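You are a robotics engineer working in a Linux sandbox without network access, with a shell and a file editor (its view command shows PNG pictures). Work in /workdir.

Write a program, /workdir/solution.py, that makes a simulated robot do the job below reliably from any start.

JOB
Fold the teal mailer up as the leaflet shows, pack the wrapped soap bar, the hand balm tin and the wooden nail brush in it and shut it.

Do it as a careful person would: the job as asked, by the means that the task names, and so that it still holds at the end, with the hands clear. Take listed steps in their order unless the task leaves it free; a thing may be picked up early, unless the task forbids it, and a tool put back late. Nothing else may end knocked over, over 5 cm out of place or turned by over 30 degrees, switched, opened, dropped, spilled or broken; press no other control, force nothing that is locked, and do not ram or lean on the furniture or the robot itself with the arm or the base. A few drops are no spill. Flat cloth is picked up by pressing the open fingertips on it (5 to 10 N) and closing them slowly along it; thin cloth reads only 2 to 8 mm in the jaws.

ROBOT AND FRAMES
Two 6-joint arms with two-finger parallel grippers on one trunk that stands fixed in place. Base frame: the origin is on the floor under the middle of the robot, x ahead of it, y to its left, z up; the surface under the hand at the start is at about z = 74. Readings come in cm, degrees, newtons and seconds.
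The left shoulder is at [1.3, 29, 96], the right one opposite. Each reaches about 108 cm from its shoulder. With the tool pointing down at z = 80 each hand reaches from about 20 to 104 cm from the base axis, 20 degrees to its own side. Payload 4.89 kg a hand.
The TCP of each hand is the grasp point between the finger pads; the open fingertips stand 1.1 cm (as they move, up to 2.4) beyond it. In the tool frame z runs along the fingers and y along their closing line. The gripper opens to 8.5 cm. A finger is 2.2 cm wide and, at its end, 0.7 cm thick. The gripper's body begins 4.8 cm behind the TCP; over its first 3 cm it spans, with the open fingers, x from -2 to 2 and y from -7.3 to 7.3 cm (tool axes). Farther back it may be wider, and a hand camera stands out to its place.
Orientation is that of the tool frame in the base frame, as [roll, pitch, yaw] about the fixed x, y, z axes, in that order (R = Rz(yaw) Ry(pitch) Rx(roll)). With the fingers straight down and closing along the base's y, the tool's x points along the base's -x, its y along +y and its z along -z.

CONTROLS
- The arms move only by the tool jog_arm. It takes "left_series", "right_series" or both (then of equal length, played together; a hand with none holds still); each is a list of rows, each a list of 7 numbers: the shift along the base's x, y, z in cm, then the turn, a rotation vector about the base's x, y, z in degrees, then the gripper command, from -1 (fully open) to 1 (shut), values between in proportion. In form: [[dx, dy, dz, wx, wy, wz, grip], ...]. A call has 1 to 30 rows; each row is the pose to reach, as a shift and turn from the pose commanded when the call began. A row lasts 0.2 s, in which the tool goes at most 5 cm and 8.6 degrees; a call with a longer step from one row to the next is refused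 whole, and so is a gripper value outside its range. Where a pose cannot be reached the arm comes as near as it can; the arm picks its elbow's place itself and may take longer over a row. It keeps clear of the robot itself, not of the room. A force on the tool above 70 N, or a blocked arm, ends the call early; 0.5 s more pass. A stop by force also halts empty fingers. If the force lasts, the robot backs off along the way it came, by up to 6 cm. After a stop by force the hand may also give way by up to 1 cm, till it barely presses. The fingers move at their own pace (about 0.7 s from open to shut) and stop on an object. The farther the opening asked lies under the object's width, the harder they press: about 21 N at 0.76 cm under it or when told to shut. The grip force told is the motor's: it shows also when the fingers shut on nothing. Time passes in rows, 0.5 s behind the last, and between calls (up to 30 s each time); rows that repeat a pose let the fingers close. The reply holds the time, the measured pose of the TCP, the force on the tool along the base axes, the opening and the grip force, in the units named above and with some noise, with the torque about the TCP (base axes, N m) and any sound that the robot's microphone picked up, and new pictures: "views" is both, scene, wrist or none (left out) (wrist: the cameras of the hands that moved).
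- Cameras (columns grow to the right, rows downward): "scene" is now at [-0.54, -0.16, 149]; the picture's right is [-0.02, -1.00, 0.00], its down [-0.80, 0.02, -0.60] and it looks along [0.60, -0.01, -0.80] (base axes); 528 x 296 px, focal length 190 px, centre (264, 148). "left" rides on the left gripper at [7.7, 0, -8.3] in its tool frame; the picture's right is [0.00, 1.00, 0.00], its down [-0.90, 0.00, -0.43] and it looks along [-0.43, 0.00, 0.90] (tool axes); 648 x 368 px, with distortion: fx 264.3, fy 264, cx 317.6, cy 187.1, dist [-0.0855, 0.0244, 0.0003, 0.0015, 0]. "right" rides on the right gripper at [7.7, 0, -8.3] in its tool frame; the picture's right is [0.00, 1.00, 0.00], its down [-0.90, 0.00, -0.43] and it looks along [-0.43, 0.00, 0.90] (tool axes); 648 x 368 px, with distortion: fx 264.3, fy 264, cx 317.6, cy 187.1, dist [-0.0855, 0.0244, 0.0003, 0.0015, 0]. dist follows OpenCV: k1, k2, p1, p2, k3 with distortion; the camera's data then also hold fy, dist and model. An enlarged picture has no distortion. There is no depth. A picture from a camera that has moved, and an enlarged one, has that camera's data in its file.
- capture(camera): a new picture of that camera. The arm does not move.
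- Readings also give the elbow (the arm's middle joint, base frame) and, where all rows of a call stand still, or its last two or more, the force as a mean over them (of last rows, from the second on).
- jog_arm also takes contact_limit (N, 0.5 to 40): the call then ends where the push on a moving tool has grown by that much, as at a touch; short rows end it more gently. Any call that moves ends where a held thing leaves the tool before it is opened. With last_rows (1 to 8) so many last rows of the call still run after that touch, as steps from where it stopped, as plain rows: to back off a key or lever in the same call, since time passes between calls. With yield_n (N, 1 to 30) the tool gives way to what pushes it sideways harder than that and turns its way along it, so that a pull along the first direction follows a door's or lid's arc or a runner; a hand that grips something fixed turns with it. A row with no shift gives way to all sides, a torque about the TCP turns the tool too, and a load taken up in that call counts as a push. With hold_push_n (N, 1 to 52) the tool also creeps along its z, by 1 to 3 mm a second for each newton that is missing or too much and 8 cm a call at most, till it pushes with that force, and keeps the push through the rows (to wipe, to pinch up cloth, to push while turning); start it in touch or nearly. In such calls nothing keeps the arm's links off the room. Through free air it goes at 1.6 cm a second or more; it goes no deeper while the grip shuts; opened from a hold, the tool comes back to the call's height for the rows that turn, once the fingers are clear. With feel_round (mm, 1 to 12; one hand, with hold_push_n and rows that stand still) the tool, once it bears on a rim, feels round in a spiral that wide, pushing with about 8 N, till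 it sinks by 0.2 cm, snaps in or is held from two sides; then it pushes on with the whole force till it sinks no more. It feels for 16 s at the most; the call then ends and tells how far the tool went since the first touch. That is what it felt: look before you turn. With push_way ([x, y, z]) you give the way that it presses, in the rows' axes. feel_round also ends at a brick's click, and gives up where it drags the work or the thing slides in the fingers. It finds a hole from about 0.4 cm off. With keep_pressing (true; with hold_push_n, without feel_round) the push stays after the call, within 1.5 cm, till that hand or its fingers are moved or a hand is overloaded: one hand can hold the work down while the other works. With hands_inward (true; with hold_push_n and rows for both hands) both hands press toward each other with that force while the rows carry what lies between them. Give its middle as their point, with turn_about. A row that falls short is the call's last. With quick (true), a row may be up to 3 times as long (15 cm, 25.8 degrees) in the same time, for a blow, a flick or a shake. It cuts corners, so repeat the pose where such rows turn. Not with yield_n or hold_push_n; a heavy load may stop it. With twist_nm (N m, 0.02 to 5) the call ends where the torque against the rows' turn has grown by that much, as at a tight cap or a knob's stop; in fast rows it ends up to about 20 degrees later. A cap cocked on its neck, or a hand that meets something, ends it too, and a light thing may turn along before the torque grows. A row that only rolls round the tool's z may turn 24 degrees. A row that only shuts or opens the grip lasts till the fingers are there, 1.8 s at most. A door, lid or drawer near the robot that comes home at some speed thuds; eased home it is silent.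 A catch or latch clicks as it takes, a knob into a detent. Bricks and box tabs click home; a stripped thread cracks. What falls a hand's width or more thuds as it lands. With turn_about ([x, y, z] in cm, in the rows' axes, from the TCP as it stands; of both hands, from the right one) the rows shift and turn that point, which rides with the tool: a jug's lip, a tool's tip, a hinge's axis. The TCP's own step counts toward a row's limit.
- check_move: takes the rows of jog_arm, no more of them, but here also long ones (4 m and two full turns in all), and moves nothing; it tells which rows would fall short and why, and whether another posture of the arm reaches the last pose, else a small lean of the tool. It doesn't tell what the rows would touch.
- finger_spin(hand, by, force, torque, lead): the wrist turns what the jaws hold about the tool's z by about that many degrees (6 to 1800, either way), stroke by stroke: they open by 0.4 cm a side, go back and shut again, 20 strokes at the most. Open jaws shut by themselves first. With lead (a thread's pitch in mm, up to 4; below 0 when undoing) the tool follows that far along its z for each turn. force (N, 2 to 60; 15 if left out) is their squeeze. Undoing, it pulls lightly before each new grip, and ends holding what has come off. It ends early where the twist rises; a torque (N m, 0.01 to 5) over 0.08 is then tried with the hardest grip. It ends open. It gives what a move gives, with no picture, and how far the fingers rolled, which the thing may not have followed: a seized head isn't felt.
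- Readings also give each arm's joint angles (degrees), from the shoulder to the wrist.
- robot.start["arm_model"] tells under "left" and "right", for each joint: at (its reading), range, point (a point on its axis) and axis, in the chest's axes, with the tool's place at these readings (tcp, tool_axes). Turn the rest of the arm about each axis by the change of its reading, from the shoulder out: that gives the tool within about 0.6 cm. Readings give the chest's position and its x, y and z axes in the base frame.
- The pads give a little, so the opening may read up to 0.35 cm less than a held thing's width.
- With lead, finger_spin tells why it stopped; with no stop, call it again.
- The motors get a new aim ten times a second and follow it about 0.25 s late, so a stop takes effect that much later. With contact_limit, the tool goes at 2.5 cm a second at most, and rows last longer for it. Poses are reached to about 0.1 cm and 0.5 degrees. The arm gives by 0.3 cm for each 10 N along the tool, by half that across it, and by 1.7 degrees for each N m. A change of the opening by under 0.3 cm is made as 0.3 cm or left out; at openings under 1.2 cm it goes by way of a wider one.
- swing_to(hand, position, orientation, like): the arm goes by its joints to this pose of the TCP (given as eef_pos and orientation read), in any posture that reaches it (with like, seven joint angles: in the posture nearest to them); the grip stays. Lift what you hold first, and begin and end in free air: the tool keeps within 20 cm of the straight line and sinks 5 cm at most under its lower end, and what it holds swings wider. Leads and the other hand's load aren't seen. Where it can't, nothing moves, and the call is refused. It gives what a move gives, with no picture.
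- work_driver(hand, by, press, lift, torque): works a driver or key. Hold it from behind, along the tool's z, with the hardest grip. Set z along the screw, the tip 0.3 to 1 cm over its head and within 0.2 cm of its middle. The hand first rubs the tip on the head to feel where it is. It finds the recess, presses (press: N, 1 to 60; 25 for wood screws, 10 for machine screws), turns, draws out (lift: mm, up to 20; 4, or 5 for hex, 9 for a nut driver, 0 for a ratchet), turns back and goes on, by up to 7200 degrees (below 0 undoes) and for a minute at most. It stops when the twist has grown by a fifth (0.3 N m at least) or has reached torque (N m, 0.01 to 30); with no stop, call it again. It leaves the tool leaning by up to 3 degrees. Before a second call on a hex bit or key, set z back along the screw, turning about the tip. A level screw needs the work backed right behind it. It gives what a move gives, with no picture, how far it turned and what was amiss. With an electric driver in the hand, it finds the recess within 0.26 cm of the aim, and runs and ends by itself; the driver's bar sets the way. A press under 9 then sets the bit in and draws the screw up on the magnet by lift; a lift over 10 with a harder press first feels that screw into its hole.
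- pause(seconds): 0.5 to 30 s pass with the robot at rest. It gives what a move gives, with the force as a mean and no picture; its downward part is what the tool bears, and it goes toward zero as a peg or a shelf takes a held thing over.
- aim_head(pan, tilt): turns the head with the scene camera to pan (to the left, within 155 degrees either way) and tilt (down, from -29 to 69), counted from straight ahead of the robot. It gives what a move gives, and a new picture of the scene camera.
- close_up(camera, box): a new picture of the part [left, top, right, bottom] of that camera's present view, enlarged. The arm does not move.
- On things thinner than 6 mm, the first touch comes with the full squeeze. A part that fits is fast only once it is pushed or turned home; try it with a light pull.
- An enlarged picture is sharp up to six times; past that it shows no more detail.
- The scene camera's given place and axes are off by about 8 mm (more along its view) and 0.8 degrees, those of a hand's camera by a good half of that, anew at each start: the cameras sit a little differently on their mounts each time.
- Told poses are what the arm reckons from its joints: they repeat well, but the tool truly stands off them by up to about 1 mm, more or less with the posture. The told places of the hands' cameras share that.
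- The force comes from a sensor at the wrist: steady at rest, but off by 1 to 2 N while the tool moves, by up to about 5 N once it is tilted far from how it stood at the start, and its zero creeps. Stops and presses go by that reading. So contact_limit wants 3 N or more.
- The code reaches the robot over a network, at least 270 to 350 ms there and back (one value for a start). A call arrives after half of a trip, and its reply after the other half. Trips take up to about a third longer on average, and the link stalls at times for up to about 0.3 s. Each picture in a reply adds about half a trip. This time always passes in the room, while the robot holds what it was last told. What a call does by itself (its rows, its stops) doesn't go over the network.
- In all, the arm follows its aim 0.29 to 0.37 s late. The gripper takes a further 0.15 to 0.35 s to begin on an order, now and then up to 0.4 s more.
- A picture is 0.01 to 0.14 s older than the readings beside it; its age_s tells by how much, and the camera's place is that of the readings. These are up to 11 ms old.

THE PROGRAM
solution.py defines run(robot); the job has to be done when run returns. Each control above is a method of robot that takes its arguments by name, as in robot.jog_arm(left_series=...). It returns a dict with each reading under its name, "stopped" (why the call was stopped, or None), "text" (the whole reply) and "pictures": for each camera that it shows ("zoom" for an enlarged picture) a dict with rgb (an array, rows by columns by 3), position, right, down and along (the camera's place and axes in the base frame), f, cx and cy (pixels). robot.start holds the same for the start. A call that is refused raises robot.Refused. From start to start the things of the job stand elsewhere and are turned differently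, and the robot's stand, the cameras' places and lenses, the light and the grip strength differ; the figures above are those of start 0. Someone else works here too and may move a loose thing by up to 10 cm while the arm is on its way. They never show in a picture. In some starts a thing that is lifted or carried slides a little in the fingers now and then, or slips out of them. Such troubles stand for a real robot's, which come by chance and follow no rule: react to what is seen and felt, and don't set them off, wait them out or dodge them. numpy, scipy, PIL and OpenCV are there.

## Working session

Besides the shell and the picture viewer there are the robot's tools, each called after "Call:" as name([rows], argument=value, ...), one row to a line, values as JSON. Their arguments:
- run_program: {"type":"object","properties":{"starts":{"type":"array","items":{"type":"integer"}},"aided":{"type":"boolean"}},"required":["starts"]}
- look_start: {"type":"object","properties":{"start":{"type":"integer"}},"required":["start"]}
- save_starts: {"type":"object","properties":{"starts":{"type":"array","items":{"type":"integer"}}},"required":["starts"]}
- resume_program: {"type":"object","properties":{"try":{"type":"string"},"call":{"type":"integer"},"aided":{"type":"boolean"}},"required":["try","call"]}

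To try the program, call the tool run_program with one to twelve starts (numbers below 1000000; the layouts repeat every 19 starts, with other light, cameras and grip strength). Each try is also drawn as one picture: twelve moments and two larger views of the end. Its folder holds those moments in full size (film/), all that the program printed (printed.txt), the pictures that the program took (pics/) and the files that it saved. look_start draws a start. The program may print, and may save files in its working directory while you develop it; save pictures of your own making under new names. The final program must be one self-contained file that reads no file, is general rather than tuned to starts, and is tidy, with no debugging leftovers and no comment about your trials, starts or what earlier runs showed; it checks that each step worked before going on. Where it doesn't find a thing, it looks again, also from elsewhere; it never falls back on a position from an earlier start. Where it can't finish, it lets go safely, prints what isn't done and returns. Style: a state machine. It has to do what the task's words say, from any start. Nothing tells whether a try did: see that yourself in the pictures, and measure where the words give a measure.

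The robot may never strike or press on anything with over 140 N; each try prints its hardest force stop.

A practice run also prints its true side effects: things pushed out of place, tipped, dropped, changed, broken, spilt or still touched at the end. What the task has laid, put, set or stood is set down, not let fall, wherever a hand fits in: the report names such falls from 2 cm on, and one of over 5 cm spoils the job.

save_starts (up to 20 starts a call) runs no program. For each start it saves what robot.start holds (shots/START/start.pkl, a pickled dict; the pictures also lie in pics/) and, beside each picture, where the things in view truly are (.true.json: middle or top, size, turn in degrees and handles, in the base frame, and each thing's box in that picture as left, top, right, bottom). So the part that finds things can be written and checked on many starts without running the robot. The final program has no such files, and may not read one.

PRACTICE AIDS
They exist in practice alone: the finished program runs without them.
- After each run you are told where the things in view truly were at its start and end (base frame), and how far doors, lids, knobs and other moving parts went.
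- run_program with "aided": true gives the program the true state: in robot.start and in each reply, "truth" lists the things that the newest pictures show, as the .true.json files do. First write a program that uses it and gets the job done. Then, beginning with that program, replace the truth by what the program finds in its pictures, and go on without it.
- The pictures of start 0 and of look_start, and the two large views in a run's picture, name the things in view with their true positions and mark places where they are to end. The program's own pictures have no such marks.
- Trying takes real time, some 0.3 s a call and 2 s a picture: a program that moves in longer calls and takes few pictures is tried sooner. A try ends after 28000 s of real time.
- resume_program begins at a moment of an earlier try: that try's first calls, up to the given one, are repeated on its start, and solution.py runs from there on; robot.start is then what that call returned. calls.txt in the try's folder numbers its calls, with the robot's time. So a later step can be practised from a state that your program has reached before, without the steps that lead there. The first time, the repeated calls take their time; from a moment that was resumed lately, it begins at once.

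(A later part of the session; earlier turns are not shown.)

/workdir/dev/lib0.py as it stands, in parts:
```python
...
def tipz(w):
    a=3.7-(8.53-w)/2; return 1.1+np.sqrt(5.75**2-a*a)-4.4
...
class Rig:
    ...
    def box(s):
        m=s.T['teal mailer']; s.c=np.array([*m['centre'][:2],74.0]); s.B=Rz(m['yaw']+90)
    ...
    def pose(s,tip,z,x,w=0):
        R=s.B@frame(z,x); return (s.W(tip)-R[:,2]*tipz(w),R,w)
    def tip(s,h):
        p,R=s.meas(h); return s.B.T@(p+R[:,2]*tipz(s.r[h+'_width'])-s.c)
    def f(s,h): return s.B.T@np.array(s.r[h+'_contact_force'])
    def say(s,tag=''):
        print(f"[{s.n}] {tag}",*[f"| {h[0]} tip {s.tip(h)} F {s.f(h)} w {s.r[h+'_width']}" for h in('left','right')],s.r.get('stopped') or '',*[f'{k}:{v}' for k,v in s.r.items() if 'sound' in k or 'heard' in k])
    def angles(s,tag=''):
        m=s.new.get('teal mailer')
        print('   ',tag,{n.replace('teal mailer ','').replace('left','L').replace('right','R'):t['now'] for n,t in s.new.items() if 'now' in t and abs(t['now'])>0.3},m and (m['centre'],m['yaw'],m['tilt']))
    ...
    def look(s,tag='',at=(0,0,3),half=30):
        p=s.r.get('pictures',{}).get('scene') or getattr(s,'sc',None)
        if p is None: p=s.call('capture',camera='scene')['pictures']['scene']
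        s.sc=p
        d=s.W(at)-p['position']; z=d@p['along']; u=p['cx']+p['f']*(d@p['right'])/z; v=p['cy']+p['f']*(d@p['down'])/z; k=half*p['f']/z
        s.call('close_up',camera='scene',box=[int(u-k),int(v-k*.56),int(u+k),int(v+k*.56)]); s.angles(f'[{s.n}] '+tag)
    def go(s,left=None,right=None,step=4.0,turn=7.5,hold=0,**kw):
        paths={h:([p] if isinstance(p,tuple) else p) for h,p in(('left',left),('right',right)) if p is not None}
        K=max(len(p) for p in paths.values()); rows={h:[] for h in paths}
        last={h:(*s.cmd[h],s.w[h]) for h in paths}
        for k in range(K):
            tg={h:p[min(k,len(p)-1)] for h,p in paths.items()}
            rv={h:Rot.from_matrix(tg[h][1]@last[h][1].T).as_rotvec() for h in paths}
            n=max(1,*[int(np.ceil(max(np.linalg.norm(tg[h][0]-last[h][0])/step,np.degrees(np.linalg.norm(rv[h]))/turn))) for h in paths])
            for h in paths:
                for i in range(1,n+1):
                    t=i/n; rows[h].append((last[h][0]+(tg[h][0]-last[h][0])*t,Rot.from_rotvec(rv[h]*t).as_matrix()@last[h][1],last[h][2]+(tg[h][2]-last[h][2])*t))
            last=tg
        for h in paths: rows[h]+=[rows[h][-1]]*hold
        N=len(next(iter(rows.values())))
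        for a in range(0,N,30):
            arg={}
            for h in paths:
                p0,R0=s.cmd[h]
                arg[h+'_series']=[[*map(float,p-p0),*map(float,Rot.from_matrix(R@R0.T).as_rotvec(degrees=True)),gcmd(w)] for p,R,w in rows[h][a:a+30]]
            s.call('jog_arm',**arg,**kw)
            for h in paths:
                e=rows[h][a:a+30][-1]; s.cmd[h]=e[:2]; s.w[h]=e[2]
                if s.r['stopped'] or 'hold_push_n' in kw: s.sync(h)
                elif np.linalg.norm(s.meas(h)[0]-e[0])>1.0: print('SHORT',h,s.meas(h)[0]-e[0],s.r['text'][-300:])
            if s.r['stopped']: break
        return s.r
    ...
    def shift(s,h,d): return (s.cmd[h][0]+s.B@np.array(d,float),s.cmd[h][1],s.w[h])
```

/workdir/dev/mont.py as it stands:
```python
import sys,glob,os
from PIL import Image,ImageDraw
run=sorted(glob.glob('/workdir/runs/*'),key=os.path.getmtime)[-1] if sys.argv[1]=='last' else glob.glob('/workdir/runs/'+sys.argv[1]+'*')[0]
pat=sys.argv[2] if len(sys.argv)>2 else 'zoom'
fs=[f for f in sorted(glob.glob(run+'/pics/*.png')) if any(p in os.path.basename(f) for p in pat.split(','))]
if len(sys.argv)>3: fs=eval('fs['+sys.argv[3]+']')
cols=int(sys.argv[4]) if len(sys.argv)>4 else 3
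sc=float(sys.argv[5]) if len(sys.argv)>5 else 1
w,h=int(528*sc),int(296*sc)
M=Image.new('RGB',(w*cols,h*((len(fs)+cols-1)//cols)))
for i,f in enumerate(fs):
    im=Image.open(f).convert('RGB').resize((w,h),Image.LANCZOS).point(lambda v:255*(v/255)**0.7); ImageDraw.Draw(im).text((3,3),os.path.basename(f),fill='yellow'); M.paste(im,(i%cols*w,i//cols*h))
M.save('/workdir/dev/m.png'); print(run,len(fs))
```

Call:
run_program(starts=[12], aided=true)

```text
start 12: the program ran to its end; ended at 184 s after 65 calls; force stops 0; side effects: none; picture: runs/005_start12/film.png
truly, at the start (base frame, cm): teal mailer middle [53.2, 3.0, 74.1], turned -87.0 degrees; wrapped soap bar middle [43.5, 34.6, 75.0], turned -22.0 degrees; teal mailer inside top [53.6, 3.0, 74.3], turned -87.0 degrees; hand balm tin middle [64.5, -27.9, 74.9], turned 95.0 degrees; wooden nail brush middle [45.6, -28.2, 75.0], turned -145.0 degrees; teal mailer left inner wall middle [52.1, 24.2, 74.1], turned to 0.0 degrees (shut 90.0, open 0.0); teal mailer left wall top middle [52.2, 20.7, 74.1], turned to 0.0 degrees (shut 90.0, open 0.0); teal mailer left back ear middle [62.2, 17.0, 74.1], turned to 0.0 degrees (shut 90.0, open 0.0); teal mailer left outer wall middle [52.4, 17.1, 74.1], turned to 0.0 degrees (shut 90.0, open 0.0); teal mailer left lid wing middle [72.3, 16.2, 74.1], turned to 0.0 degrees (shut 90.0, open 0.0); teal mailer left front ear middle [42.7, 16.0, 74.1], turned to -0.0 degrees (shut 90.0, open 0.0); teal mailer right inner wall middle [54.3, -18.2, 74.1], turned to 0.0 degrees (shut 90.0, open 0.0); leaflet middle [87.0, -32.5, 87.3], turned -94.0 degrees; teal mailer right wall top middle [54.1, -14.7, 74.1], turned to 0.0 degrees (shut 90.0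, open 0.0); teal mailer back wall middle [63.1, 3.5, 74.1], turned to -0.0 degrees (shut 90.0, open 0.0); teal mailer right outer wall middle [53.9, -11.1, 74.1], turned to 0.0 degrees (shut 90.0, open 0.0)
truly, at the end (base frame, cm): teal mailer middle [53.2, 3.0, 74.1], turned -87.0 degrees; wrapped soap bar middle [43.5, 34.6, 75.0], turned -22.0 degrees; teal mailer inside top [53.6, 3.0, 74.3], turned -87.0 degrees; hand balm tin middle [64.5, -27.9, 74.9], turned 95.0 degrees; teal mailer left inner wall middle [52.1, 24.2, 74.1], turned to 0.0 degrees (shut 90.0, open 0.0); teal mailer left wall top middle [52.2, 20.7, 74.1], turned to 0.0 degrees (shut 90.0, open 0.0); teal mailer left outer wall middle [52.4, 17.1, 74.1], turned to 0.0 degrees (shut 90.0, open 0.0); teal mailer left back ear middle [62.2, 17.0, 74.1], turned to 0.0 degrees (shut 90.0, open 0.0); teal mailer left front ear middle [42.7, 16.0, 74.1], turned to -0.0 degrees (shut 90.0, open 0.0); teal mailer left lid wing middle [72.3, 16.2, 74.1], turned to 0.0 degrees (shut 90.0, open 0.0); teal mailer back wall middle [63.1, 3.5, 74.1], turned to -0.0 degrees (shut 90.0, open 0.0); teal mailer front wall middle [43.3, 2.5, 74.1], turned to 0.0 degrees (shut 90.0, open 0.0); teal mailer lid middle [72.8, 4.1, 74.1], turned to 0.0 degrees (shut 90.0, open 0.0); teal mailer tuck flap middle [82.2, 4.6, 74.1], turned to -0.0 degrees (shut 90.0, open 0.0); teal mailer right outer wall middle [53.9, -11.1, 74.1], turned to 0.0 degrees (shut 90.0, open 0.0); teal mailer right back ear middle [63.7, -9.9, 74.1], turned to 0.0 degrees (shut 90.0, open 0.0)
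truly, parts that move: teal mailer left inner wall turns from 90 (shut) to 0 (open) degrees: 0 at the start, 0 to 0 on the way, 0 at the end; teal mailer left wall top turns from 90 (shut) to 0 (open) degrees: 0 at the start, 0 to 0 on the way, 0 at the end; teal mailer left back ear turns from 90 (shut) to 0 (open) degrees: 0 at the start, 0 to 0 on the way, 0 at the end; teal mailer left outer wall turns from 90 (shut) to 0 (open) degrees: 0 at the start, 0 to 0 on the way, 0 at the end; teal mailer left lid wing turns from 90 (shut) to 0 (open) degrees: 0 at the start, 0 to 0 on the way, 0 at the end; teal mailer left front ear turns from 90 (shut) to 0 (open) degrees: -0 at the start, -0 to -0 on the way, -0 at the end; teal mailer right inner wall turns from 90 (shut) to 0 (open) degrees: 0 at the start, 0 to 0 on the way, 0 at the end; teal mailer right wall top turns from 90 (shut) to 0 (open) degrees: 0 at the start, 0 to 0 on the way, 0 at the end
ight_joint angles: [35.1, 45.1, 0.0, 88.7, 168.8, 55.5, -154.3]
right_elbow: [30.2, -24.09, 126.0]
right joints allow a turn about the tool's z of: [330.0, -20.0]
chest position: [0.0, 0.0, 96.0]
chest axes: [[1.0, 0.0, 0.0], [0.0, 1.0, 0.0], [0.0, 0.0, 1.0]]
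head pan, tilt: [4.4, 54.0]
SHORT right [ 1.04 22.06 14.66] orce: 0.1
right_joint angles: [35.1, 45.3, 0.0, 88.7, 169.0, 55.5, -154.3]
right_elbow: [30.31, -24.11, 125.91]
right joints allow a turn about the tool's z of: [330.0, -20.0]
chest position: [0.0, 0.0, 96.0]
chest axes: [[1.0, 0.0, 0.0], [0.0, 1.0, 0.0], [0.0, 0.0, 1.0]]
head pan, tilt: [4.4, 54.0]
probe [0. 0. 0.] [ 0  0 -1] (-1, 0, 0) 8.53 z 13.547 [ 2.4  -0.03 -2.1 ] then 13.317 [ 2.9  -0.15 -1.8 ] 8.53
SHORT right [ 1.05 22.06 14.64] _force: 0.1
right_joint angles: [35.1, 43.5, 0.0, 88.5, 167.0, 55.5, -154.3]
right_elbow: [29.5, -24.6, 126.78]
right joints allow a turn about the tool's z of: [330.0, -20.0]
chest position: [0.0, 0.0, 96.0]
chest axes: [[1.0, 0.0, 0.0], [0.0, 1.0, 0.0], [0.0, 0.0, 1.0]]
head pan, tilt: [4.4, 54.0]
SHORT right [ 1.02 22.03 14.69] force: 0.2
right_joint angles: [35.1, 40.9, 0.0, 87.9, 163.8, 55.5, -154.3]
right_elbow: [28.42, -25.39, 128.1]
right joints allow a turn about the tool's z of: [330.0, -20.0]
chest position: [0.0, 0.0, 96.0]
chest axes: [[1.0, 0.0, 0.0], [0.0, 1.0, 0.0], [0.0, 0.0, 1.0]]
head pan, tilt: [4.4, 54.0]
SHORT right [ 1.04 22.06 14.69] orce: 0.1
right_joint angles: [35.1, 44.0, 0.0, 88.6, 167.6, 55.5, -154.3]
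right_elbow: [29.71, -24.51, 126.59]
right joints allow a turn about the tool's z of: [330.0, -20.0]
chest position: [0.0, 0.0, 96.0]
chest axes: [[1.0, 0.0, 0.0], [0.0, 1.0, 0.0], [0.0, 0.0, 1.0]]
head pan, tilt: [4.4, 54.0]
SHORT right [ 1.06 22.05 14.7 ] _force: 0.1
right_joint angles: [35.1, 44.2, 0.0, 88.6, 167.8, 55.5, -154.3]
right_elbow: [29.81, -24.4, 126.5]
right joints allow a turn about the tool's z of: [330.0, -20.0]
chest position: [0.0, 0.0, 96.0]
chest axes: [[1.0, 0.0, 0.0], [0.0, 1.0, 0.0], [0.0, 0.0, 1.0]]
head pan, tilt: [4.4, 54.0]
probe [0. 0. 0.] [ 0  0 -1] (-1, 0, 0) 4 z 13.93 [ 1.88 -0.5  -2.2 ] then 13.74 [ 1.41  0.23 -2.8 ] 4.0
SHORT right [ 1.05 22.05 14.64] _force: 0.1
right_joint angles: [35.1, 42.4, 0.0, 88.3, 165.7, 55.5, -154.3]
right_elbow: [28.99, -24.9, 127.4]
right joints allow a turn about the tool's z of: [330.0, -20.0]
chest position: [0.0, 0.0, 96.0]
chest axes: [[1.0, 0.0, 0.0], [0.0, 1.0, 0.0], [0.0, 0.0, 1.0]]
head pan, tilt: [4.4, 54.0]
```

```bash
cd /workdir; grep -E "^probe|^\[|^SHORT" runs/005_start12/printed.txt | cut -c1-150 | head -30; python3 dev/mont.py last zoom : 3 1.2
```

```text
[44.99, -0.03, 111.97] [-90.0, 38.8, 0.0] [6.3, 25.7, 0.0, 119.8, 235.5, 6.3, -51.2]
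[44.99, -0.03, 111.98] [-90.0, 38.8, 0.0] [6.3, 25.7, 0.0, 119.8, 235.5, 6.3, -51.2]
[44.97, -0.04, 111.99] [-90.0, -51.1, 0.0] [6.3, 25.7, 0.0, 119.8, 235.4, 6.3, -141.3]
[44.96, -0.04, 111.99] [-90.0, -51.1, 0.0] [6.3, 25.7, 0.0, 119.8, 235.4, 6.3, -141.2]
SHORT right [ 9.97  2.07 19.48]  the arm can: row 2 (row 2: joint 6 at its end (1 is at the shoulder); short by 1.2 cm and 8.0 degrees)
SHORT right [ 8.07  4.23 26.06] s far as the arm can: row 3 (row 3: joint 6 at its end (1 is at the shoulder); short by 3.6 cm and 1.0 degrees)
SHORT right [ 8.06  4.22 25.98] orce: 32.2
SHORT right [ 8.07  4.21 25.98] orce: 32.3
probe [-15.5  -8.    0. ] [ 0.  0. -1.] (-1, 0, 0) 0 z 26.888 [ 2.9  -2.05 -3.9 ] then 26.688 [ 3.33 -1.38 -4.4 ] 0.0
SHORT right [ 8.02  4.19 26.  ] _force: 31.7
SHORT right [ 8.    4.59 24.32]  as the arm can: row 1 (row 1: the arm can't take that pose from this posture; short by 0.8 cm and 5.0 degrees)
SHORT right [ 7.96  4.56 24.34] orce: 32.1
SHORT right [ 7.95  4.56 24.34] _force: 31.6
probe [-15.5  -8.    0. ] [ 0.    0.17 -0.98] (-1, 0, 0) 0 z 25.221 [ 3.03 -1.36 -4.8 ] then 25.021 [ 3.33 -1.38 -4.4 ] 0.0
SHORT right [ 7.85  4.6  24.34] _force: 32.0
SHORT right [ 7.83  5.16 22.82]  as the arm can: row 1 (row 1: the arm can't take that pose from this posture; short by 0.5 cm and 5.0 degrees)
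SHORT right [ 7.92  5.09 22.87] _force: 31.5
SHORT right [ 7.91  5.11 22.84] force: 31.7
probe [-15.5  -8.    0. ] [ 0.    0.42 -0.91] (-1, 0, 0) 0 z 23.561 [ 3.16 -0.77 -4.5 ] then 23.331 [ 3.41 -1.88 -5.4 ] 0.0
SHORT right [ 7.95  5.13 22.87] force: 31.6
SHORT right [ 7.91  5.78 21.66] s far as the arm can: row 1 (row 1: joint 6 at its end (1 is at the shoulder); short by 0.5 cm and 7.0 degrees)
SHORT right [ 7.89  5.76 21.6 ] force: 31.9
SHORT right [ 7.88  5.79 21.59] p_force: 31.9
probe [-15.5  -8.    0. ] [ 0.    0.71 -0.71] (-1, 0, 0) 0 z 21.801 [ 4.54 -1.34 -4.9 ] then 21.591 [ 4.12 -1.72 -4.7 ] 0.0
SHORT right [ 7.91  5.82 21.61]  32.1
SHORT right [ 7.91  6.06 20.51] s far as the arm can: row 1 (row 1: joint 6 at its end (1 is at the shoulder); short by 0.5 cm and 7.0 degrees)
SHORT right [ 7.87  6.03 20.42] orce: 32.2
SHORT right [ 7.87  6.04 20.44] orce: 32.2
probe [-15.5  -8.    0. ] [ 0.    0.87 -0.5 ] (-1, 0, 0) 0 z 20.139 [ 3.64 -1.19 -5.  ] then 19.959 [ 3.27 -0.67 -4.4 ] 0.0
SHORT right [ 7.78  6.13 20.45] 2.2
/workdir/runs/005_start12 6
```

View /workdir/dev/m.png

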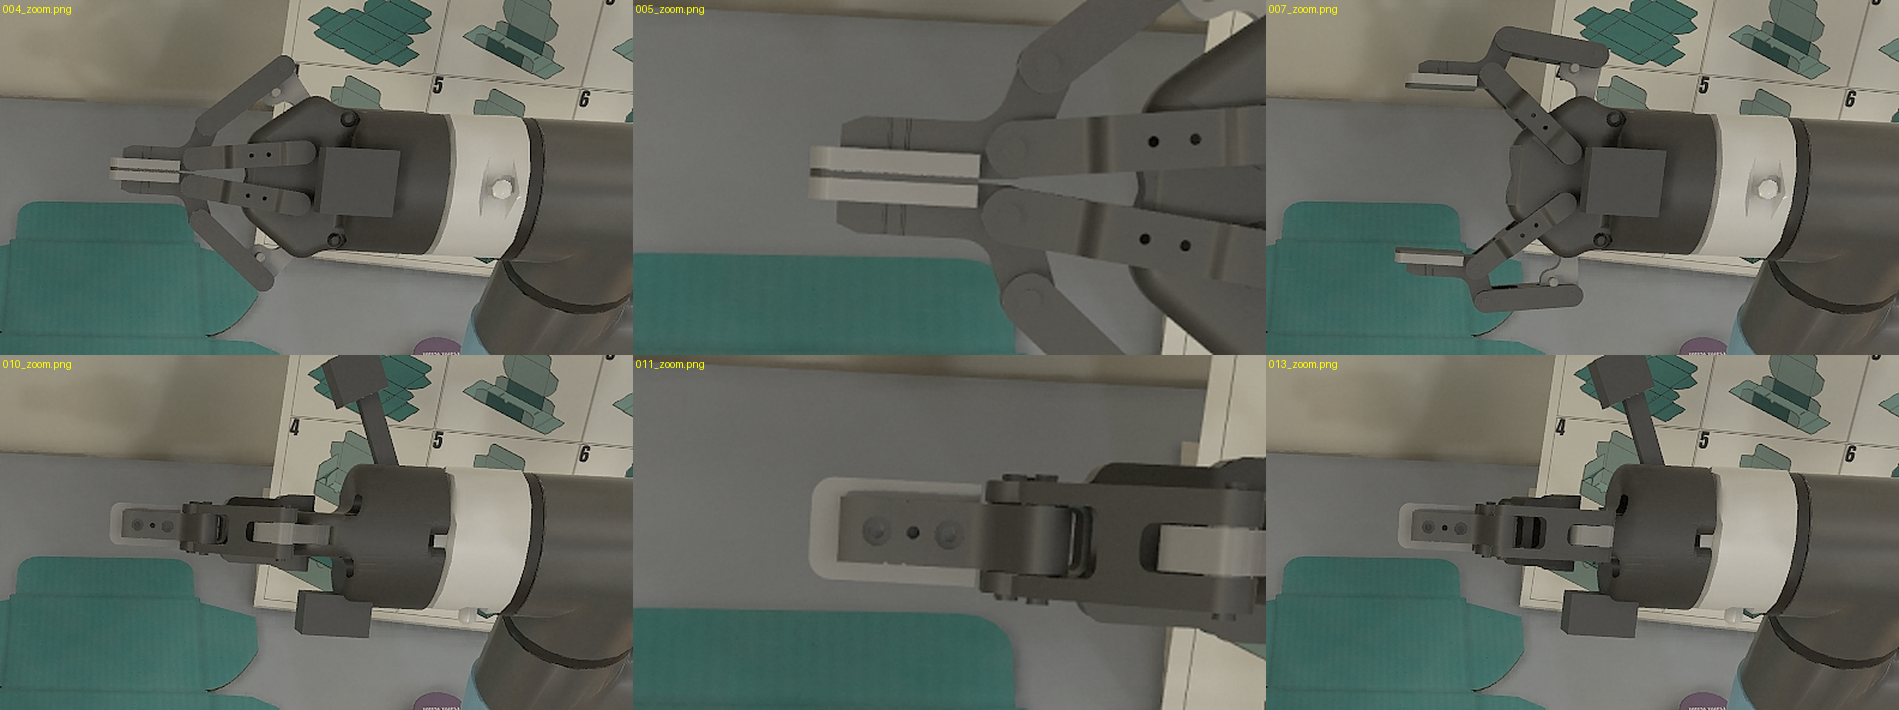

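```bash
cd /workdir; cat > dev/e2.py <<'E'
def run(robot):
    g=Rig(robot); g.box()
    g.go(left=g.shift('left',(-5,20,0)))
    D=(0,0,-1)
    spot=np.array([-15.5,-8,0])
    g.go(right=g.pose(spot+(0,0,15),D,(-1,0,0)))
    def probe(spot,z,x,w=0):
        g.go(right=g.pose(spot+(0,0,3),z,x,w),hold=1)
        g.go(right=g.pose(spot+(0,0,1.5),z,x,w),hold=1)
        g.go(right=g.shift('right',(0,0,-2.5)),contact_limit=3,step=0.12)
        a=g.tip('right')[2]; f=g.f('right')
        g.go(right=g.shift('right',(0,0,-0.2)),hold=3); b=g.tip('right')[2]; fb=g.f('right')
        g.go(right=g.shift('right',(0,0,-0.2)),hold=3)
        print('probe',spot,np.array(z),x,w,'z',round(a,3),f,'then',round(b,3),fb,round(g.tip('right')[2],3),g.f('right'),g.r['right_width'])
        g.go(right=g.shift('right',(0,0,3)))
    for a in(0,10,25,45):
        t=np.radians(a); probe(spot,(0,np.sin(t),-np.cos(t)),(-1,0,0))
    for a in(10,25,45,60):
        t=np.radians(a); probe(spot,(-np.sin(t),0,-np.cos(t)),(-np.cos(t),0,np.sin(t)))
    g.go(right=g.pose((0,0,10),D,(-1,0,0)))
    probe(np.array([0,0,0.]),D,(-1,0,0))
    probe(np.array([0,-21,0.]),D,(-1,0,0))
    probe(np.array([0,0,0.]),D,(-1,0,0),8.53)
    probe(np.array([0,0,0.]),D,(-1,0,0),4)
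E
sed -i "s/print('SHORT',h,s.meas(h)\[0\]-e\[0\],s.r\['text'\]\[-300:\])/raise RuntimeError(f'SHORT {h} {s.meas(h)[0]-e[0]} '+s.r['text'][-200:])/" dev/lib0.py
cat dev/lib0.py dev/e2.py > solution.py
```

```text
(no output)
```

Call:
run_program(starts=[12], aided=true)

```text
start 12: the program ran to its end; ended at 152 s after 75 calls; force stops 0; side effects: none; picture: runs/006_start12/film.png
truly, at the start (base frame, cm): teal mailer middle [53.2, 3.0, 74.1], turned -87.0 degrees; wrapped soap bar middle [43.5, 34.6, 75.0], turned -22.0 degrees; teal mailer inside top [53.6, 3.0, 74.3], turned -87.0 degrees; hand balm tin middle [64.5, -27.9, 74.9], turned 95.0 degrees; wooden nail brush middle [45.6, -28.2, 75.0], turned -145.0 degrees; teal mailer left inner wall middle [52.1, 24.2, 74.1], turned to 0.0 degrees (shut 90.0, open 0.0); teal mailer left wall top middle [52.2, 20.7, 74.1], turned to 0.0 degrees (shut 90.0, open 0.0); teal mailer left back ear middle [62.2, 17.0, 74.1], turned to 0.0 degrees (shut 90.0, open 0.0); teal mailer left outer wall middle [52.4, 17.1, 74.1], turned to 0.0 degrees (shut 90.0, open 0.0); teal mailer left lid wing middle [72.3, 16.2, 74.1], turned to 0.0 degrees (shut 90.0, open 0.0); teal mailer left front ear middle [42.7, 16.0, 74.1], turned to -0.0 degrees (shut 90.0, open 0.0); teal mailer right inner wall middle [54.3, -18.2, 74.1], turned to 0.0 degrees (shut 90.0, open 0.0); leaflet middle [87.0, -32.5, 87.3], turned -94.0 degrees; teal mailer right wall top middle [54.1, -14.7, 74.1], turned to 0.0 degrees (shut 90.0, open 0.0); teal mailer back wall middle [63.1, 3.5, 74.1], turned to -0.0 degrees (shut 90.0, open 0.0); teal mailer right outer wall middle [53.9, -11.1, 74.1], turned to 0.0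 degrees (shut 90.0, open 0.0)
truly, at the end (base frame, cm): teal mailer middle [53.2, 3.0, 74.1], turned -87.0 degrees; wrapped soap bar middle [43.5, 34.6, 75.0], turned -22.0 degrees; teal mailer inside top [53.6, 3.0, 74.3], turned -87.0 degrees; hand balm tin middle [64.5, -27.9, 74.9], turned 95.0 degrees; wooden nail brush middle [45.6, -28.2, 75.0], turned -145.0 degrees; teal mailer front wall middle [43.3, 2.5, 74.2], turned to 0.0 degrees (shut 90.0, open 0.0); teal mailer back wall middle [63.1, 3.5, 74.1], turned to -0.0 degrees (shut 90.0, open 0.0); teal mailer right outer wall middle [53.9, -11.1, 74.2], turned to 0.0 degrees (shut 90.0, open 0.0); teal mailer left outer wall middle [52.4, 17.1, 74.1], turned to 0.0 degrees (shut 90.0, open 0.0); teal mailer right front ear middle [44.1, -11.0, 74.2], turned to 0.0 degrees (shut 90.0, open 0.0); teal mailer right back ear middle [63.7, -9.9, 74.2], turned to 0.0 degrees (shut 90.0, open 0.0); teal mailer left front ear middle [42.7, 16.0, 74.2], turned to -0.0 degrees (shut 90.0, open 0.0); teal mailer left back ear middle [62.2, 17.0, 74.2], turned to 0.0 degrees (shut 90.0, open 0.0); teal mailer right wall top middle [54.1, -14.6, 74.2], turned to -0.0 degrees (shut 90.0, open 0.0); teal mailer left wall top middle [52.2, 20.7, 74.1], turned to -0.0 degrees (shut 90.0, open 0.0); teal mailer lid middle [72.8, 4.1, 74.1], turned to -0.0 degrees (shut 90.0, open 0.0)
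truly, parts that move: teal mailer left inner wall turns from 90 (shut) to 0 (open) degrees: 0 at the start, 0 to 0 on the way, 0 at the end; teal mailer left wall top turns from 90 (shut) to 0 (open) degrees: 0 at the start, 0 to 0 on the way, -0 at the end; teal mailer left back ear turns from 90 (shut) to 0 (open) degrees: 0 at the start, 0 to 0 on the way, 0 at the end; teal mailer left outer wall turns from 90 (shut) to 0 (open) degrees: 0 at the start, 0 to 0 on the way, 0 at the end; teal mailer left lid wing turns from 90 (shut) to 0 (open) degrees: 0 at the start, 0 to 0 on the way, 0 at the end; teal mailer left front ear turns from 90 (shut) to 0 (open) degrees: -0 at the start, -0 to -0 on the way, -0 at the end; teal mailer right inner wall turns from 90 (shut) to 0 (open) degrees: 0 at the start, 0 to 0 on the way, 0 at the end; teal mailer right wall top turns from 90 (shut) to 0 (open) degrees: 0 at the start, 0 to 0 on the way, -0 at the end
probe [-15.5  -8.    0. ] [ 0.  0. -1.] (-1, 0, 0) 0 z -0.072 [0.  0.  0.9] then -0.072 [-1.25 -0.94  6.1 ] -0.072 [-2.68 -1.46 11.4 ] 0.0
probe [-15.5  -8.    0. ] [ 0.    0.17 -0.98] (-1, 0, 0) 0 z 0.002 [-0.32 -0.28 -0.3 ] then -0.008 [-1.57 -1.22  4.9 ] -0.008 [-2.81 -2.06 10.7 ] 0.0
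probe [-15.5  -8.    0. ] [ 0.    0.42 -0.91] (-1, 0, 0) 0 z 0.105 [ 0.03 -1.3  -0.6 ] then 0.097 [-0.79 -1.76  4.8 ] 0.102 [-1.6  -1.92 10.6 ] 0.0
probe [-15.5  -8.    0. ] [ 0.    0.71 -0.71] (-1, 0, 0) 0 z 0.29 [ 2.06 -0.81 -1.5 ] then 0.296 [ 1.44 -1.28  3.8 ] 0.289 [-0.06 -1.1  10.7 ] 0.0
probe [-15.5  -8.    0. ] [-0.17  0.   -0.98] (np.float64(-0.984807753012208), 0, np.float64(0.17364817766693033)) 0 z 0.123 [-0.55 -0.97 -0.7 ] then 0.123 [-2.31 -2.08  4.5 ] 0.122 [-3.75 -2.71 10.  ] 0.0
probe [-15.5  -8.    0. ] [-0.42  0.   -0.91] (np.float64(-0.9063077870366499), 0, np.float64(0.42261826174069944)) 0 z 0.417 [-1.17 -3.14 -2.2 ] then 0.417 [-2.51 -3.87  3.5 ] 0.418 [-3.44 -4.43 10.1 ] 0.0
probe [-15.5  -8.    0. ] [-0.71  0.   -0.71] (np.float64(-0.7071067811865476), 0, np.float64(0.7071067811865475)) 0 z 0.714 [-1.   -3.85 -4.8 ] then 0.707 [-2.05 -4.7   1.3 ] 0.713 [-3.67 -5.11  7.7 ] 0.0
probe [-15.5  -8.    0. ] [-0.87  0.   -0.5 ] (np.float64(-0.5000000000000001), 0, np.float64(0.8660254037844386)) 0 z 0.916 [-0.17 -5.2  -6.  ] then 0.914 [-1.28 -5.24 -0.2 ] 0.911 [-2.12 -6.    6.8 ] 0.0
probe [0. 0. 0.] [ 0  0 -1] (-1, 0, 0) 0 z 0.238 [-0.91 -0.15  1.  ] then 0.228 [-1.95 -0.9   4.8 ] 0.218 [-3.29 -1.63  9.9 ] 0.0
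probe [  0. -21.   0.] [ 0  0 -1] (-1, 0, 0) 0 z 0.238 [1.15 0.84 0.3 ] then 0.228 [-0.28  0.32  4.4 ] 0.218 [-1.6  -0.02  9.9 ] 0.0
probe [0. 0. 0.] [ 0  0 -1] (-1, 0, 0) 8.53 z 0.259 [-0.5   0.03  0.8 ] then 0.239 [-1.73 -0.51  4.6 ] 0.227 [-2.87 -1.35  9.2 ] 8.55
probe [0. 0. 0.] [ 0  0 -1] (-1, 0, 0) 4 z 0.248 [0.11 0.09 0.3 ] then 0.238 [-0.96 -1.15  4.7 ] 0.232 [-1.86 -1.1   9.2 ] 4.0
```

```bash
cd /workdir
cat > dev/e3.py <<'E'
def run(robot):
    g=Rig(robot); g.box()
    D=(0,0,-1)
    g.go(left=g.pose((2,6,12),(0,-0.7,-1),(-1,0,0)),right=g.pose((-14.5,-5,12),D,(-1,0,0)))
    g.go(left=g.pose((2,6,1.0),(0,-0.7,-1),(-1,0,0)),right=g.pose((-15.2,-5,1.5),D,(-1,0,0)))
    g.go(left=g.pose((2,6,0.1),(0,-0.7,-1),(-1,0,0)),step=0.2,hold=3); g.say('press')
    L=6.45
    def trial(z,x,w,x0,z0,y):
        print('trial',z,x,w)
        g.go(right=g.pose((x0,y,1.5),z,x,w),hold=2)
        g.go(right=g.pose((x0,y,z0),z,x,w),step=0.3,hold=3); g.say('down')
        for d in(0.3,0.45,0.6,0.75,0.9):
            g.go(right=g.pose((x0+d,y,z0),z,x,w),step=0.1,hold=3); print('   ',d,g.tip('right'),g.B.T@np.array(g.r['right_mean force']))
        for a in(5,10,20):
            ar=np.radians(a)
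            g.go(right=g.pose((x0+d+L*(1-np.cos(ar)),y,z0+L*np.sin(ar)),z,x,w),step=0.15,hold=3); print('   a',a,g.tip('right'),g.B.T@np.array(g.r['right_mean force']))
        g.look()
        g.go(right=g.pose((x0-2,y,3),z,x,w),hold=3); g.look()
    trial(D,(-1,0,0),0,-14.7,-0.05,-5)
    trial(D,(0,-1,0),0,-14.2,-0.05,-5)
E
cat dev/lib0.py dev/e3.py > solution.py
```

```text
(no output)
```

Call:
run_program(starts=[12], aided=true)

```text
start 12: the program ran to its end; ended at 63 s after 30 calls; force stops 0; side effects: gift box is still touched; picture: runs/007_start12/film.png
truly, at the start (base frame, cm): teal mailer middle [53.2, 3.0, 74.1], turned -87.0 degrees; wrapped soap bar middle [43.5, 34.6, 75.0], turned -22.0 degrees; teal mailer inside top [53.6, 3.0, 74.3], turned -87.0 degrees; hand balm tin middle [64.5, -27.9, 74.9], turned 95.0 degrees; wooden nail brush middle [45.6, -28.2, 75.0], turned -145.0 degrees; teal mailer left inner wall middle [52.1, 24.2, 74.1], turned to 0.0 degrees (shut 90.0, open 0.0); teal mailer left wall top middle [52.2, 20.7, 74.1], turned to 0.0 degrees (shut 90.0, open 0.0); teal mailer left back ear middle [62.2, 17.0, 74.1], turned to 0.0 degrees (shut 90.0, open 0.0); teal mailer left outer wall middle [52.4, 17.1, 74.1], turned to 0.0 degrees (shut 90.0, open 0.0); teal mailer left lid wing middle [72.3, 16.2, 74.1], turned to 0.0 degrees (shut 90.0, open 0.0); teal mailer left front ear middle [42.7, 16.0, 74.1], turned to -0.0 degrees (shut 90.0, open 0.0); teal mailer right inner wall middle [54.3, -18.2, 74.1], turned to 0.0 degrees (shut 90.0, open 0.0); leaflet middle [87.0, -32.5, 87.3], turned -94.0 degrees; teal mailer right wall top middle [54.1, -14.7, 74.1], turned to 0.0 degrees (shut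 90.0, open 0.0); teal mailer back wall middle [63.1, 3.5, 74.1], turned to -0.0 degrees (shut 90.0, open 0.0); teal mailer right outer wall middle [53.9, -11.1, 74.1], turned to 0.0 degrees (shut 90.0, open 0.0)
truly, at the end (base frame, cm): teal mailer middle [53.5, 3.0, 74.1], turned -86.0 degrees; wrapped soap bar middle [43.5, 34.6, 75.0], turned -22.0 degrees; teal mailer inside top [53.9, 3.0, 74.3], turned -86.0 degrees; hand balm tin middle [64.5, -27.9, 74.9], turned 95.0 degrees; wooden nail brush middle [45.6, -28.2, 75.0], turned -145.0 degrees; teal mailer left outer wall middle [52.4, 17.1, 74.2], turned to 0.0 degrees (shut 90.0, open 0.0); teal mailer front wall middle [43.6, 2.3, 74.2], turned to 0.9 degrees (shut 90.0, open 0.0); teal mailer left back ear middle [62.2, 17.2, 74.2], turned to 0.0 degrees (shut 90.0, open 0.0); teal mailer left wall top middle [52.2, 20.6, 74.2], turned to -0.0 degrees (shut 90.0, open 0.0); teal mailer back wall middle [63.4, 3.7, 74.1], turned to 0.0 degrees (shut 90.0, open 0.0); teal mailer right front ear middle [44.8, -11.2, 74.2], turned to 0.0 degrees (shut 90.0, open 0.0); teal mailer left front ear middle [42.7, 15.7, 74.2], turned to 0.0 degrees (shut 90.0, open 0.0); teal mailer left inner wall middle [51.9, 24.2, 74.2], turned to -0.0 degrees (shut 90.0, open 0.0); teal mailer left lid wing middle [72.3, 16.6, 74.2], turned to 0.0 degrees (shut 90.0, open 0.0); teal mailer lid middle [73.1, 4.5, 74.1], turned to -0.0 degrees (shut 90.0, open 0.0); teal mailer right outer wall middle [54.5, -11.1, 74.1], turned to -0.0 degrees (shut 90.0, open 0.0)
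truly, parts that move: teal mailer left inner wall turns from 90 (shut) to 0 (open) degrees: 0 at the start, 0 to 0 on the way, -0 at the end; teal mailer left wall top turns from 90 (shut) to 0 (open) degrees: 0 at the start, 0 to 0 on the way, -0 at the end; teal mailer left back ear turns from 90 (shut) to 0 (open) degrees: 0 at the start, 0 to 0 on the way, 0 at the end; teal mailer left outer wall turns from 90 (shut) to 0 (open) degrees: 0 at the start, 0 to 0 on the way, 0 at the end; teal mailer left lid wing turns from 90 (shut) to 0 (open) degrees: 0 at the start, 0 to 0 on the way, 0 at the end; teal mailer left front ear turns from 90 (shut) to 0 (open) degrees: -0 at the start, -0 to -0 on the way, 0 at the end; teal mailer right inner wall turns from 90 (shut) to 0 (open) degrees: 0 at the start, 0 to 0 on the way, 0 at the end; teal mailer right wall top turns from 90 (shut) to 0 (open) degrees: 0 at the start, 0 to 0 on the way, 0 at the end
[3] press | l tip [1.99 5.97 0.42] F [-1.61 -0.12  9.7 ] w 0.0 | r tip [-15.24  -5.05   1.51] F [-0.59  0.13 -0.1 ] w 0.0 
trial (0, 0, -1) (-1, 0, 0) 0
[5] down | l tip [1.99 5.97 0.42] F [-1.99  0.2   9.7 ] w 0.0 | r tip [-14.79  -5.06  -0.05] F [-0.74 -0.66  0.8 ] w 0.0 
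    0.3 [-14.44  -5.04  -0.02] [-0.15  0.12  0.42]
    0.45 [-14.29  -5.05  -0.  ] [-0.26 -0.24  0.29]
    0.6 [-14.22  -5.04  -0.05] [-2.57 -0.79  0.75]
    0.75 [-14.12  -5.06  -0.04] [-3.94 -1.87  0.6 ]
    0.9 [-13.96  -5.04  -0.04] [-4.47 -2.01  0.44]
   a 5 [-13.82  -5.     0.54] [-1.37 -0.21 -0.61]
   a 10 [-13.74  -5.03   1.06] [-1.05 -0.44  0.05]
   a 20 [-13.42  -5.01   2.14] [-0.37 -0.16  0.1 ]
    [15]  {'front wall': 1.2} ([53.4, 3.0, 74.1], -86.0, 0)
    [17]  {'front wall': 1.2} ([53.4, 3.0, 74.1], -86.0, 0)
trial (0, 0, -1) (0, -1, 0) 0
[19] down | l tip [2.1  6.04 0.43] F [1.45 0.83 9.2 ] w 0.0 | r tip [-14.23  -4.99  -0.05] F [-0.11 -0.19  0.1 ] w 0.0 
    0.3 [-13.95  -5.01  -0.05] [-0.24 -0.01  0.09]
    0.45 [-13.77  -4.98  -0.02] [-0.04  0.19 -0.15]
    0.6 [-13.61  -4.97  -0.05] [-0.25 -0.11  0.6 ]
    0.75 [-13.53  -4.98  -0.06] [-0.17  0.1   0.12]
    0.9 [-13.4   -4.97  -0.03] [-2.31  0.49  0.09]
   a 5 [-13.32  -4.98   0.52] [-1.49 -0.14  0.01]
   a 10 [-13.27  -5.     1.04] [-0.6   0.18 -0.26]
   a 20 [-12.98  -5.     2.16] [-0.59 -0.43  0.54]
    [28]  {'front wall': 0.9} ([53.5, 3.0, 74.1], -86.0, 0)
    [30]  {'front wall': 0.9} ([53.5, 3.0, 74.1], -86.0, 0)
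```

```bash
cd /workdir; cat > dev/e4.py <<'E'
def run(robot):
    g=Rig(robot); g.box()
    D=(0,0,-1); y=-4
    zl=(-0.45,-0.7,-1)
    g.go(left=g.pose((4.5,y+2,12),zl,(-1,1,0)),right=g.pose((-14.5,y,12),D,(-1,0,0)))
    g.go(left=g.pose((4.5,y+2,1.5),zl,(-1,1,0)),right=g.pose((-15.2,y,1.5),D,(-1,0,0)))
    g.go(left=g.shift('left',(0,0,-2)),contact_limit=3,step=0.15)
    g.go(left=g.shift('left',(0,0,-0.7)),step=0.2,hold=3); g.say('press')
    L=6.45; H=np.array([-6.65,y,0.08])
    def cp(c,t):
        # pose with the pad's inner lower edge at c, tool leaning by t toward +X
        t=np.radians(t); z=np.array([np.sin(t),0,-np.cos(t)]); x=np.array([-np.cos(t),0,-np.sin(t)])
        return g.pose(np.array(c)+1.1*x,z,x)
    def edge(a,r): 
        a=np.radians(a); return H+r*np.array([-np.cos(a),0,np.sin(a)])
    g.go(right=cp((-13.6,y,1.0),0),hold=2)
    g.go(right=cp((-13.6,y,-0.05),0),step=0.3,hold=2)
    g.go(right=cp((-12.85,y,-0.05),0),step=0.15,hold=3); g.say('in')
    def pr(tag): print('   ',tag,g.tip('right'),g.B.T@np.array(g.r['right_mean force']),'L',g.tip('left'),g.B.T@np.array(g.r['left_contact_force']))
    for a in(3,6,10,15,20,30,40):
        g.go(right=cp(edge(a,6.2-a*0.012)-(0,0,0.13),0),step=0.15,hold=3); pr(a)
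    g.look()
    for a in(50,60):
        g.go(right=cp(edge(a,5.0),0),step=0.3,hold=3); pr(a)
    g.look()
    g.go(right=cp((-14.5,y,4),0),hold=3,step=1); g.look('free')
    g.go(right=cp((-14.5,y,0.8),0),hold=3,step=1); pr('low')
E
cat dev/lib0.py dev/e4.py > solution.py
```

```text
(no output)
```

Call:
run_program(starts=[12], aided=true)

```text
start 12: the program ran to its end; ended at 47 s after 22 calls; force stops 0; side effects: gift box is still touched; picture: runs/008_start12/film.png
truly, at the start (base frame, cm): teal mailer middle [53.2, 3.0, 74.1], turned -87.0 degrees; wrapped soap bar middle [43.5, 34.6, 75.0], turned -22.0 degrees; teal mailer inside top [53.6, 3.0, 74.3], turned -87.0 degrees; hand balm tin middle [64.5, -27.9, 74.9], turned 95.0 degrees; wooden nail brush middle [45.6, -28.2, 75.0], turned -145.0 degrees; teal mailer left inner wall middle [52.1, 24.2, 74.1], turned to 0.0 degrees (shut 90.0, open 0.0); teal mailer left wall top middle [52.2, 20.7, 74.1], turned to 0.0 degrees (shut 90.0, open 0.0); teal mailer left back ear middle [62.2, 17.0, 74.1], turned to 0.0 degrees (shut 90.0, open 0.0); teal mailer left outer wall middle [52.4, 17.1, 74.1], turned to 0.0 degrees (shut 90.0, open 0.0); teal mailer left lid wing middle [72.3, 16.2, 74.1], turned to 0.0 degrees (shut 90.0, open 0.0); teal mailer left front ear middle [42.7, 16.0, 74.1], turned to -0.0 degrees (shut 90.0, open 0.0); teal mailer right inner wall middle [54.3, -18.2, 74.1], turned to 0.0 degrees (shut 90.0, open 0.0); leaflet middle [87.0, -32.5, 87.3], turned -94.0 degrees; teal mailer right wall top middle [54.1, -14.7, 74.1], turned to 0.0 degrees (shut 90.0, open 0.0); teal mailer back wall middle [63.1, 3.5, 74.1], turned to -0.0 degrees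 (shut 90.0, open 0.0); teal mailer right outer wall middle [53.9, -11.1, 74.1], turned to 0.0 degrees (shut 90.0, open 0.0)
truly, at the end (base frame, cm): teal mailer middle [53.3, 3.0, 74.1], turned -87.0 degrees; wrapped soap bar middle [43.5, 34.6, 75.0], turned -22.0 degrees; teal mailer inside top [53.7, 3.0, 74.3], turned -87.0 degrees; wooden nail brush middle [45.6, -28.2, 75.0], turned -145.0 degrees; teal mailer back wall middle [63.2, 3.6, 74.1], turned to 0.0 degrees (shut 90.0, open 0.0); teal mailer front wall middle [43.4, 2.4, 74.2], turned to 1.2 degrees (shut 90.0, open 0.0); teal mailer right front ear middle [44.3, -11.0, 74.2], turned to 0.0 degrees (shut 90.0, open 0.0); teal mailer right back ear middle [63.8, -9.9, 74.2], turned to 0.0 degrees (shut 90.0, open 0.0); teal mailer lid middle [72.9, 4.1, 74.1], turned to -0.0 degrees (shut 90.0, open 0.0); teal mailer right outer wall middle [54.1, -11.1, 74.1], turned to 0.0 degrees (shut 90.0, open 0.0); teal mailer left back ear middle [62.3, 17.0, 74.2], turned to 0.0 degrees (shut 90.0, open 0.0); teal mailer left outer wall middle [52.5, 17.1, 74.1], turned to 0.0 degrees (shut 90.0, open 0.0); teal mailer right wall top middle [54.3, -14.7, 74.2], turned to -0.0 degrees (shut 90.0, open 0.0); teal mailer right lid wing middle [73.7, -8.0, 74.2], turned to 0.0 degrees (shut 90.0, open 0.0); teal mailer left front ear middle [42.7, 15.9, 74.2], turned to -0.0 degrees (shut 90.0, open 0.0); teal mailer left wall top middle [52.3, 20.6, 74.2], turned to -0.0 degrees (shut 90.0, open 0.0)
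truly, parts that move: teal mailer left inner wall turns from 90 (shut) to 0 (open) degrees: 0 at the start, 0 to 0 on the way, 0 at the end; teal mailer left wall top turns from 90 (shut) to 0 (open) degrees: 0 at the start, 0 to 0 on the way, -0 at the end; teal mailer left back ear turns from 90 (shut) to 0 (open) degrees: 0 at the start, 0 to 0 on the way, 0 at the end; teal mailer left outer wall turns from 90 (shut) to 0 (open) degrees: 0 at the start, 0 to 0 on the way, 0 at the end; teal mailer left lid wing turns from 90 (shut) to 0 (open) degrees: 0 at the start, 0 to 0 on the way, 0 at the end; teal mailer left front ear turns from 90 (shut) to 0 (open) degrees: -0 at the start, -0 to -0 on the way, -0 at the end; teal mailer right inner wall turns from 90 (shut) to 0 (open) degrees: 0 at the start, 0 to 0 on the way, 0 at the end; teal mailer right wall top turns from 90 (shut) to 0 (open) degrees: 0 at the start, 0 to 0 on the way, -0 at the end
[4] press | l tip [ 4.48 -1.96  0.53] F [-3.26  0.87 14.8 ] w 0.0 | r tip [-15.31  -4.02   1.48] F [-0.12 -0.39 -0.5 ] w 0.0 
[7] in | l tip [ 4.51 -1.95  0.53] F [-1.96  0.9  14.2 ] w 0.0 | r tip [-14.2   -4.02  -0.04] F [-4.21 -0.08  0.1 ] w 0.0 
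    3 [-14.17  -4.06   0.13] [-4.1  -0.5  -1.47] L [ 4.56 -1.97  0.53] [-1.09  0.16 14.4 ]
    6 [-13.96  -4.07   0.54] [-1.96 -0.43 -0.46] L [ 4.57 -1.97  0.53] [-0.99  0.25 14.5 ]
    10 [-13.83  -4.07   0.97] [-0.6  -0.31 -0.68] L [ 4.57 -1.98  0.53] [-0.9   0.05 14.3 ]
    15 [-13.68  -4.04   1.47] [-0.68 -0.3  -0.73] L [ 4.56 -1.98  0.53] [-0.68  0.34 14.3 ]
    20 [-13.42  -4.03   1.99] [-0.85 -0.53  0.13] L [ 4.56 -1.98  0.53] [-0.89  0.25 14.1 ]
    30 [-12.96  -4.04   2.86] [-0.34 -0.33  0.15] L [ 4.57 -1.98  0.53] [-0.58  0.43 14.3 ]
    40 [-12.24  -3.96   3.62] [-0.21 -0.03 -0.25] L [ 4.57 -1.98  0.53] [-0.88  0.45 14.5 ]
    [16]  {'front wall': 1.2} ([53.3, 3.0, 74.1], -87.0, 0)
    50 [-11.08  -4.04   3.9 ] [-0.34 -0.32 -0.14] L [ 4.57 -1.98  0.53] [-0.68  0.34 14.4 ]
    60 [-10.37  -4.     4.4 ] [-0.92 -0.01 -0.16] L [ 4.57 -1.98  0.53] [-0.51 -0.17 14.6 ]
    [19]  {'front wall': 1.2} ([53.3, 3.0, 74.1], -87.0, 0)
    [21] free {'front wall': 1.2} ([53.3, 3.0, 74.1], -87.0, 0)
    low [-15.76  -4.02   0.77] [0.26 0.3  0.44] L [ 4.57 -1.98  0.53] [-0.79  0.14 14.2 ]
```

```bash
cd /workdir; cat > dev/e4.py <<'E'
def run(robot):
    g=Rig(robot); g.box()
    D=(0,0,-1); y=-4
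    zl=(-0.45,-0.7,-1)
    g.go(left=g.pose((4.5,y+2,12),zl,(-1,1,0)),right=g.pose((-14.5,y,12),D,(-1,0,0)))
    g.go(left=g.pose((4.5,y+2,1.5),zl,(-1,1,0)),right=g.pose((-15.2,y,1.5),D,(-1,0,0)))
    g.go(left=g.shift('left',(0,0,-2)),contact_limit=3,step=0.15)
    g.go(left=g.shift('left',(0,0,-0.7)),step=0.2,hold=3); g.say('press')
    L=6.45; H=np.array([-6.65,y,0.08])
    def cp(c,t):
        t=np.radians(t); z=np.array([np.sin(t),0,-np.cos(t)]); x=np.array([-np.cos(t),0,-np.sin(t)])
        return g.pose(np.array(c)+1.1*x,z,x)
    def pr(tag):
        print('   ',tag,g.tip('right')+(1.1,0,0),g.B.T@np.array(g.r['right_mean force'])); g.angles()
    g.go(right=cp((-13.6,y,1.0),0),hold=2)
    g.go(right=cp((-13.6,y,-0.05),0),step=0.3,hold=2)
    g.go(right=cp((-12.85,y,-0.05),0),step=0.15,hold=3); pr('in')
    for x,z in((-12.8,0.2),(-12.7,0.4),(-12.6,0.6),(-12.45,0.9),(-12.3,1.2),(-12.0,1.6),(-11.5,2.0)):
        g.go(right=cp((x,y,z),0),step=0.15,hold=2,views='scene'); pr((x,z))
    g.look()
E
cat dev/lib0.py dev/e4.py > solution.py
```

```text
(no output)
```

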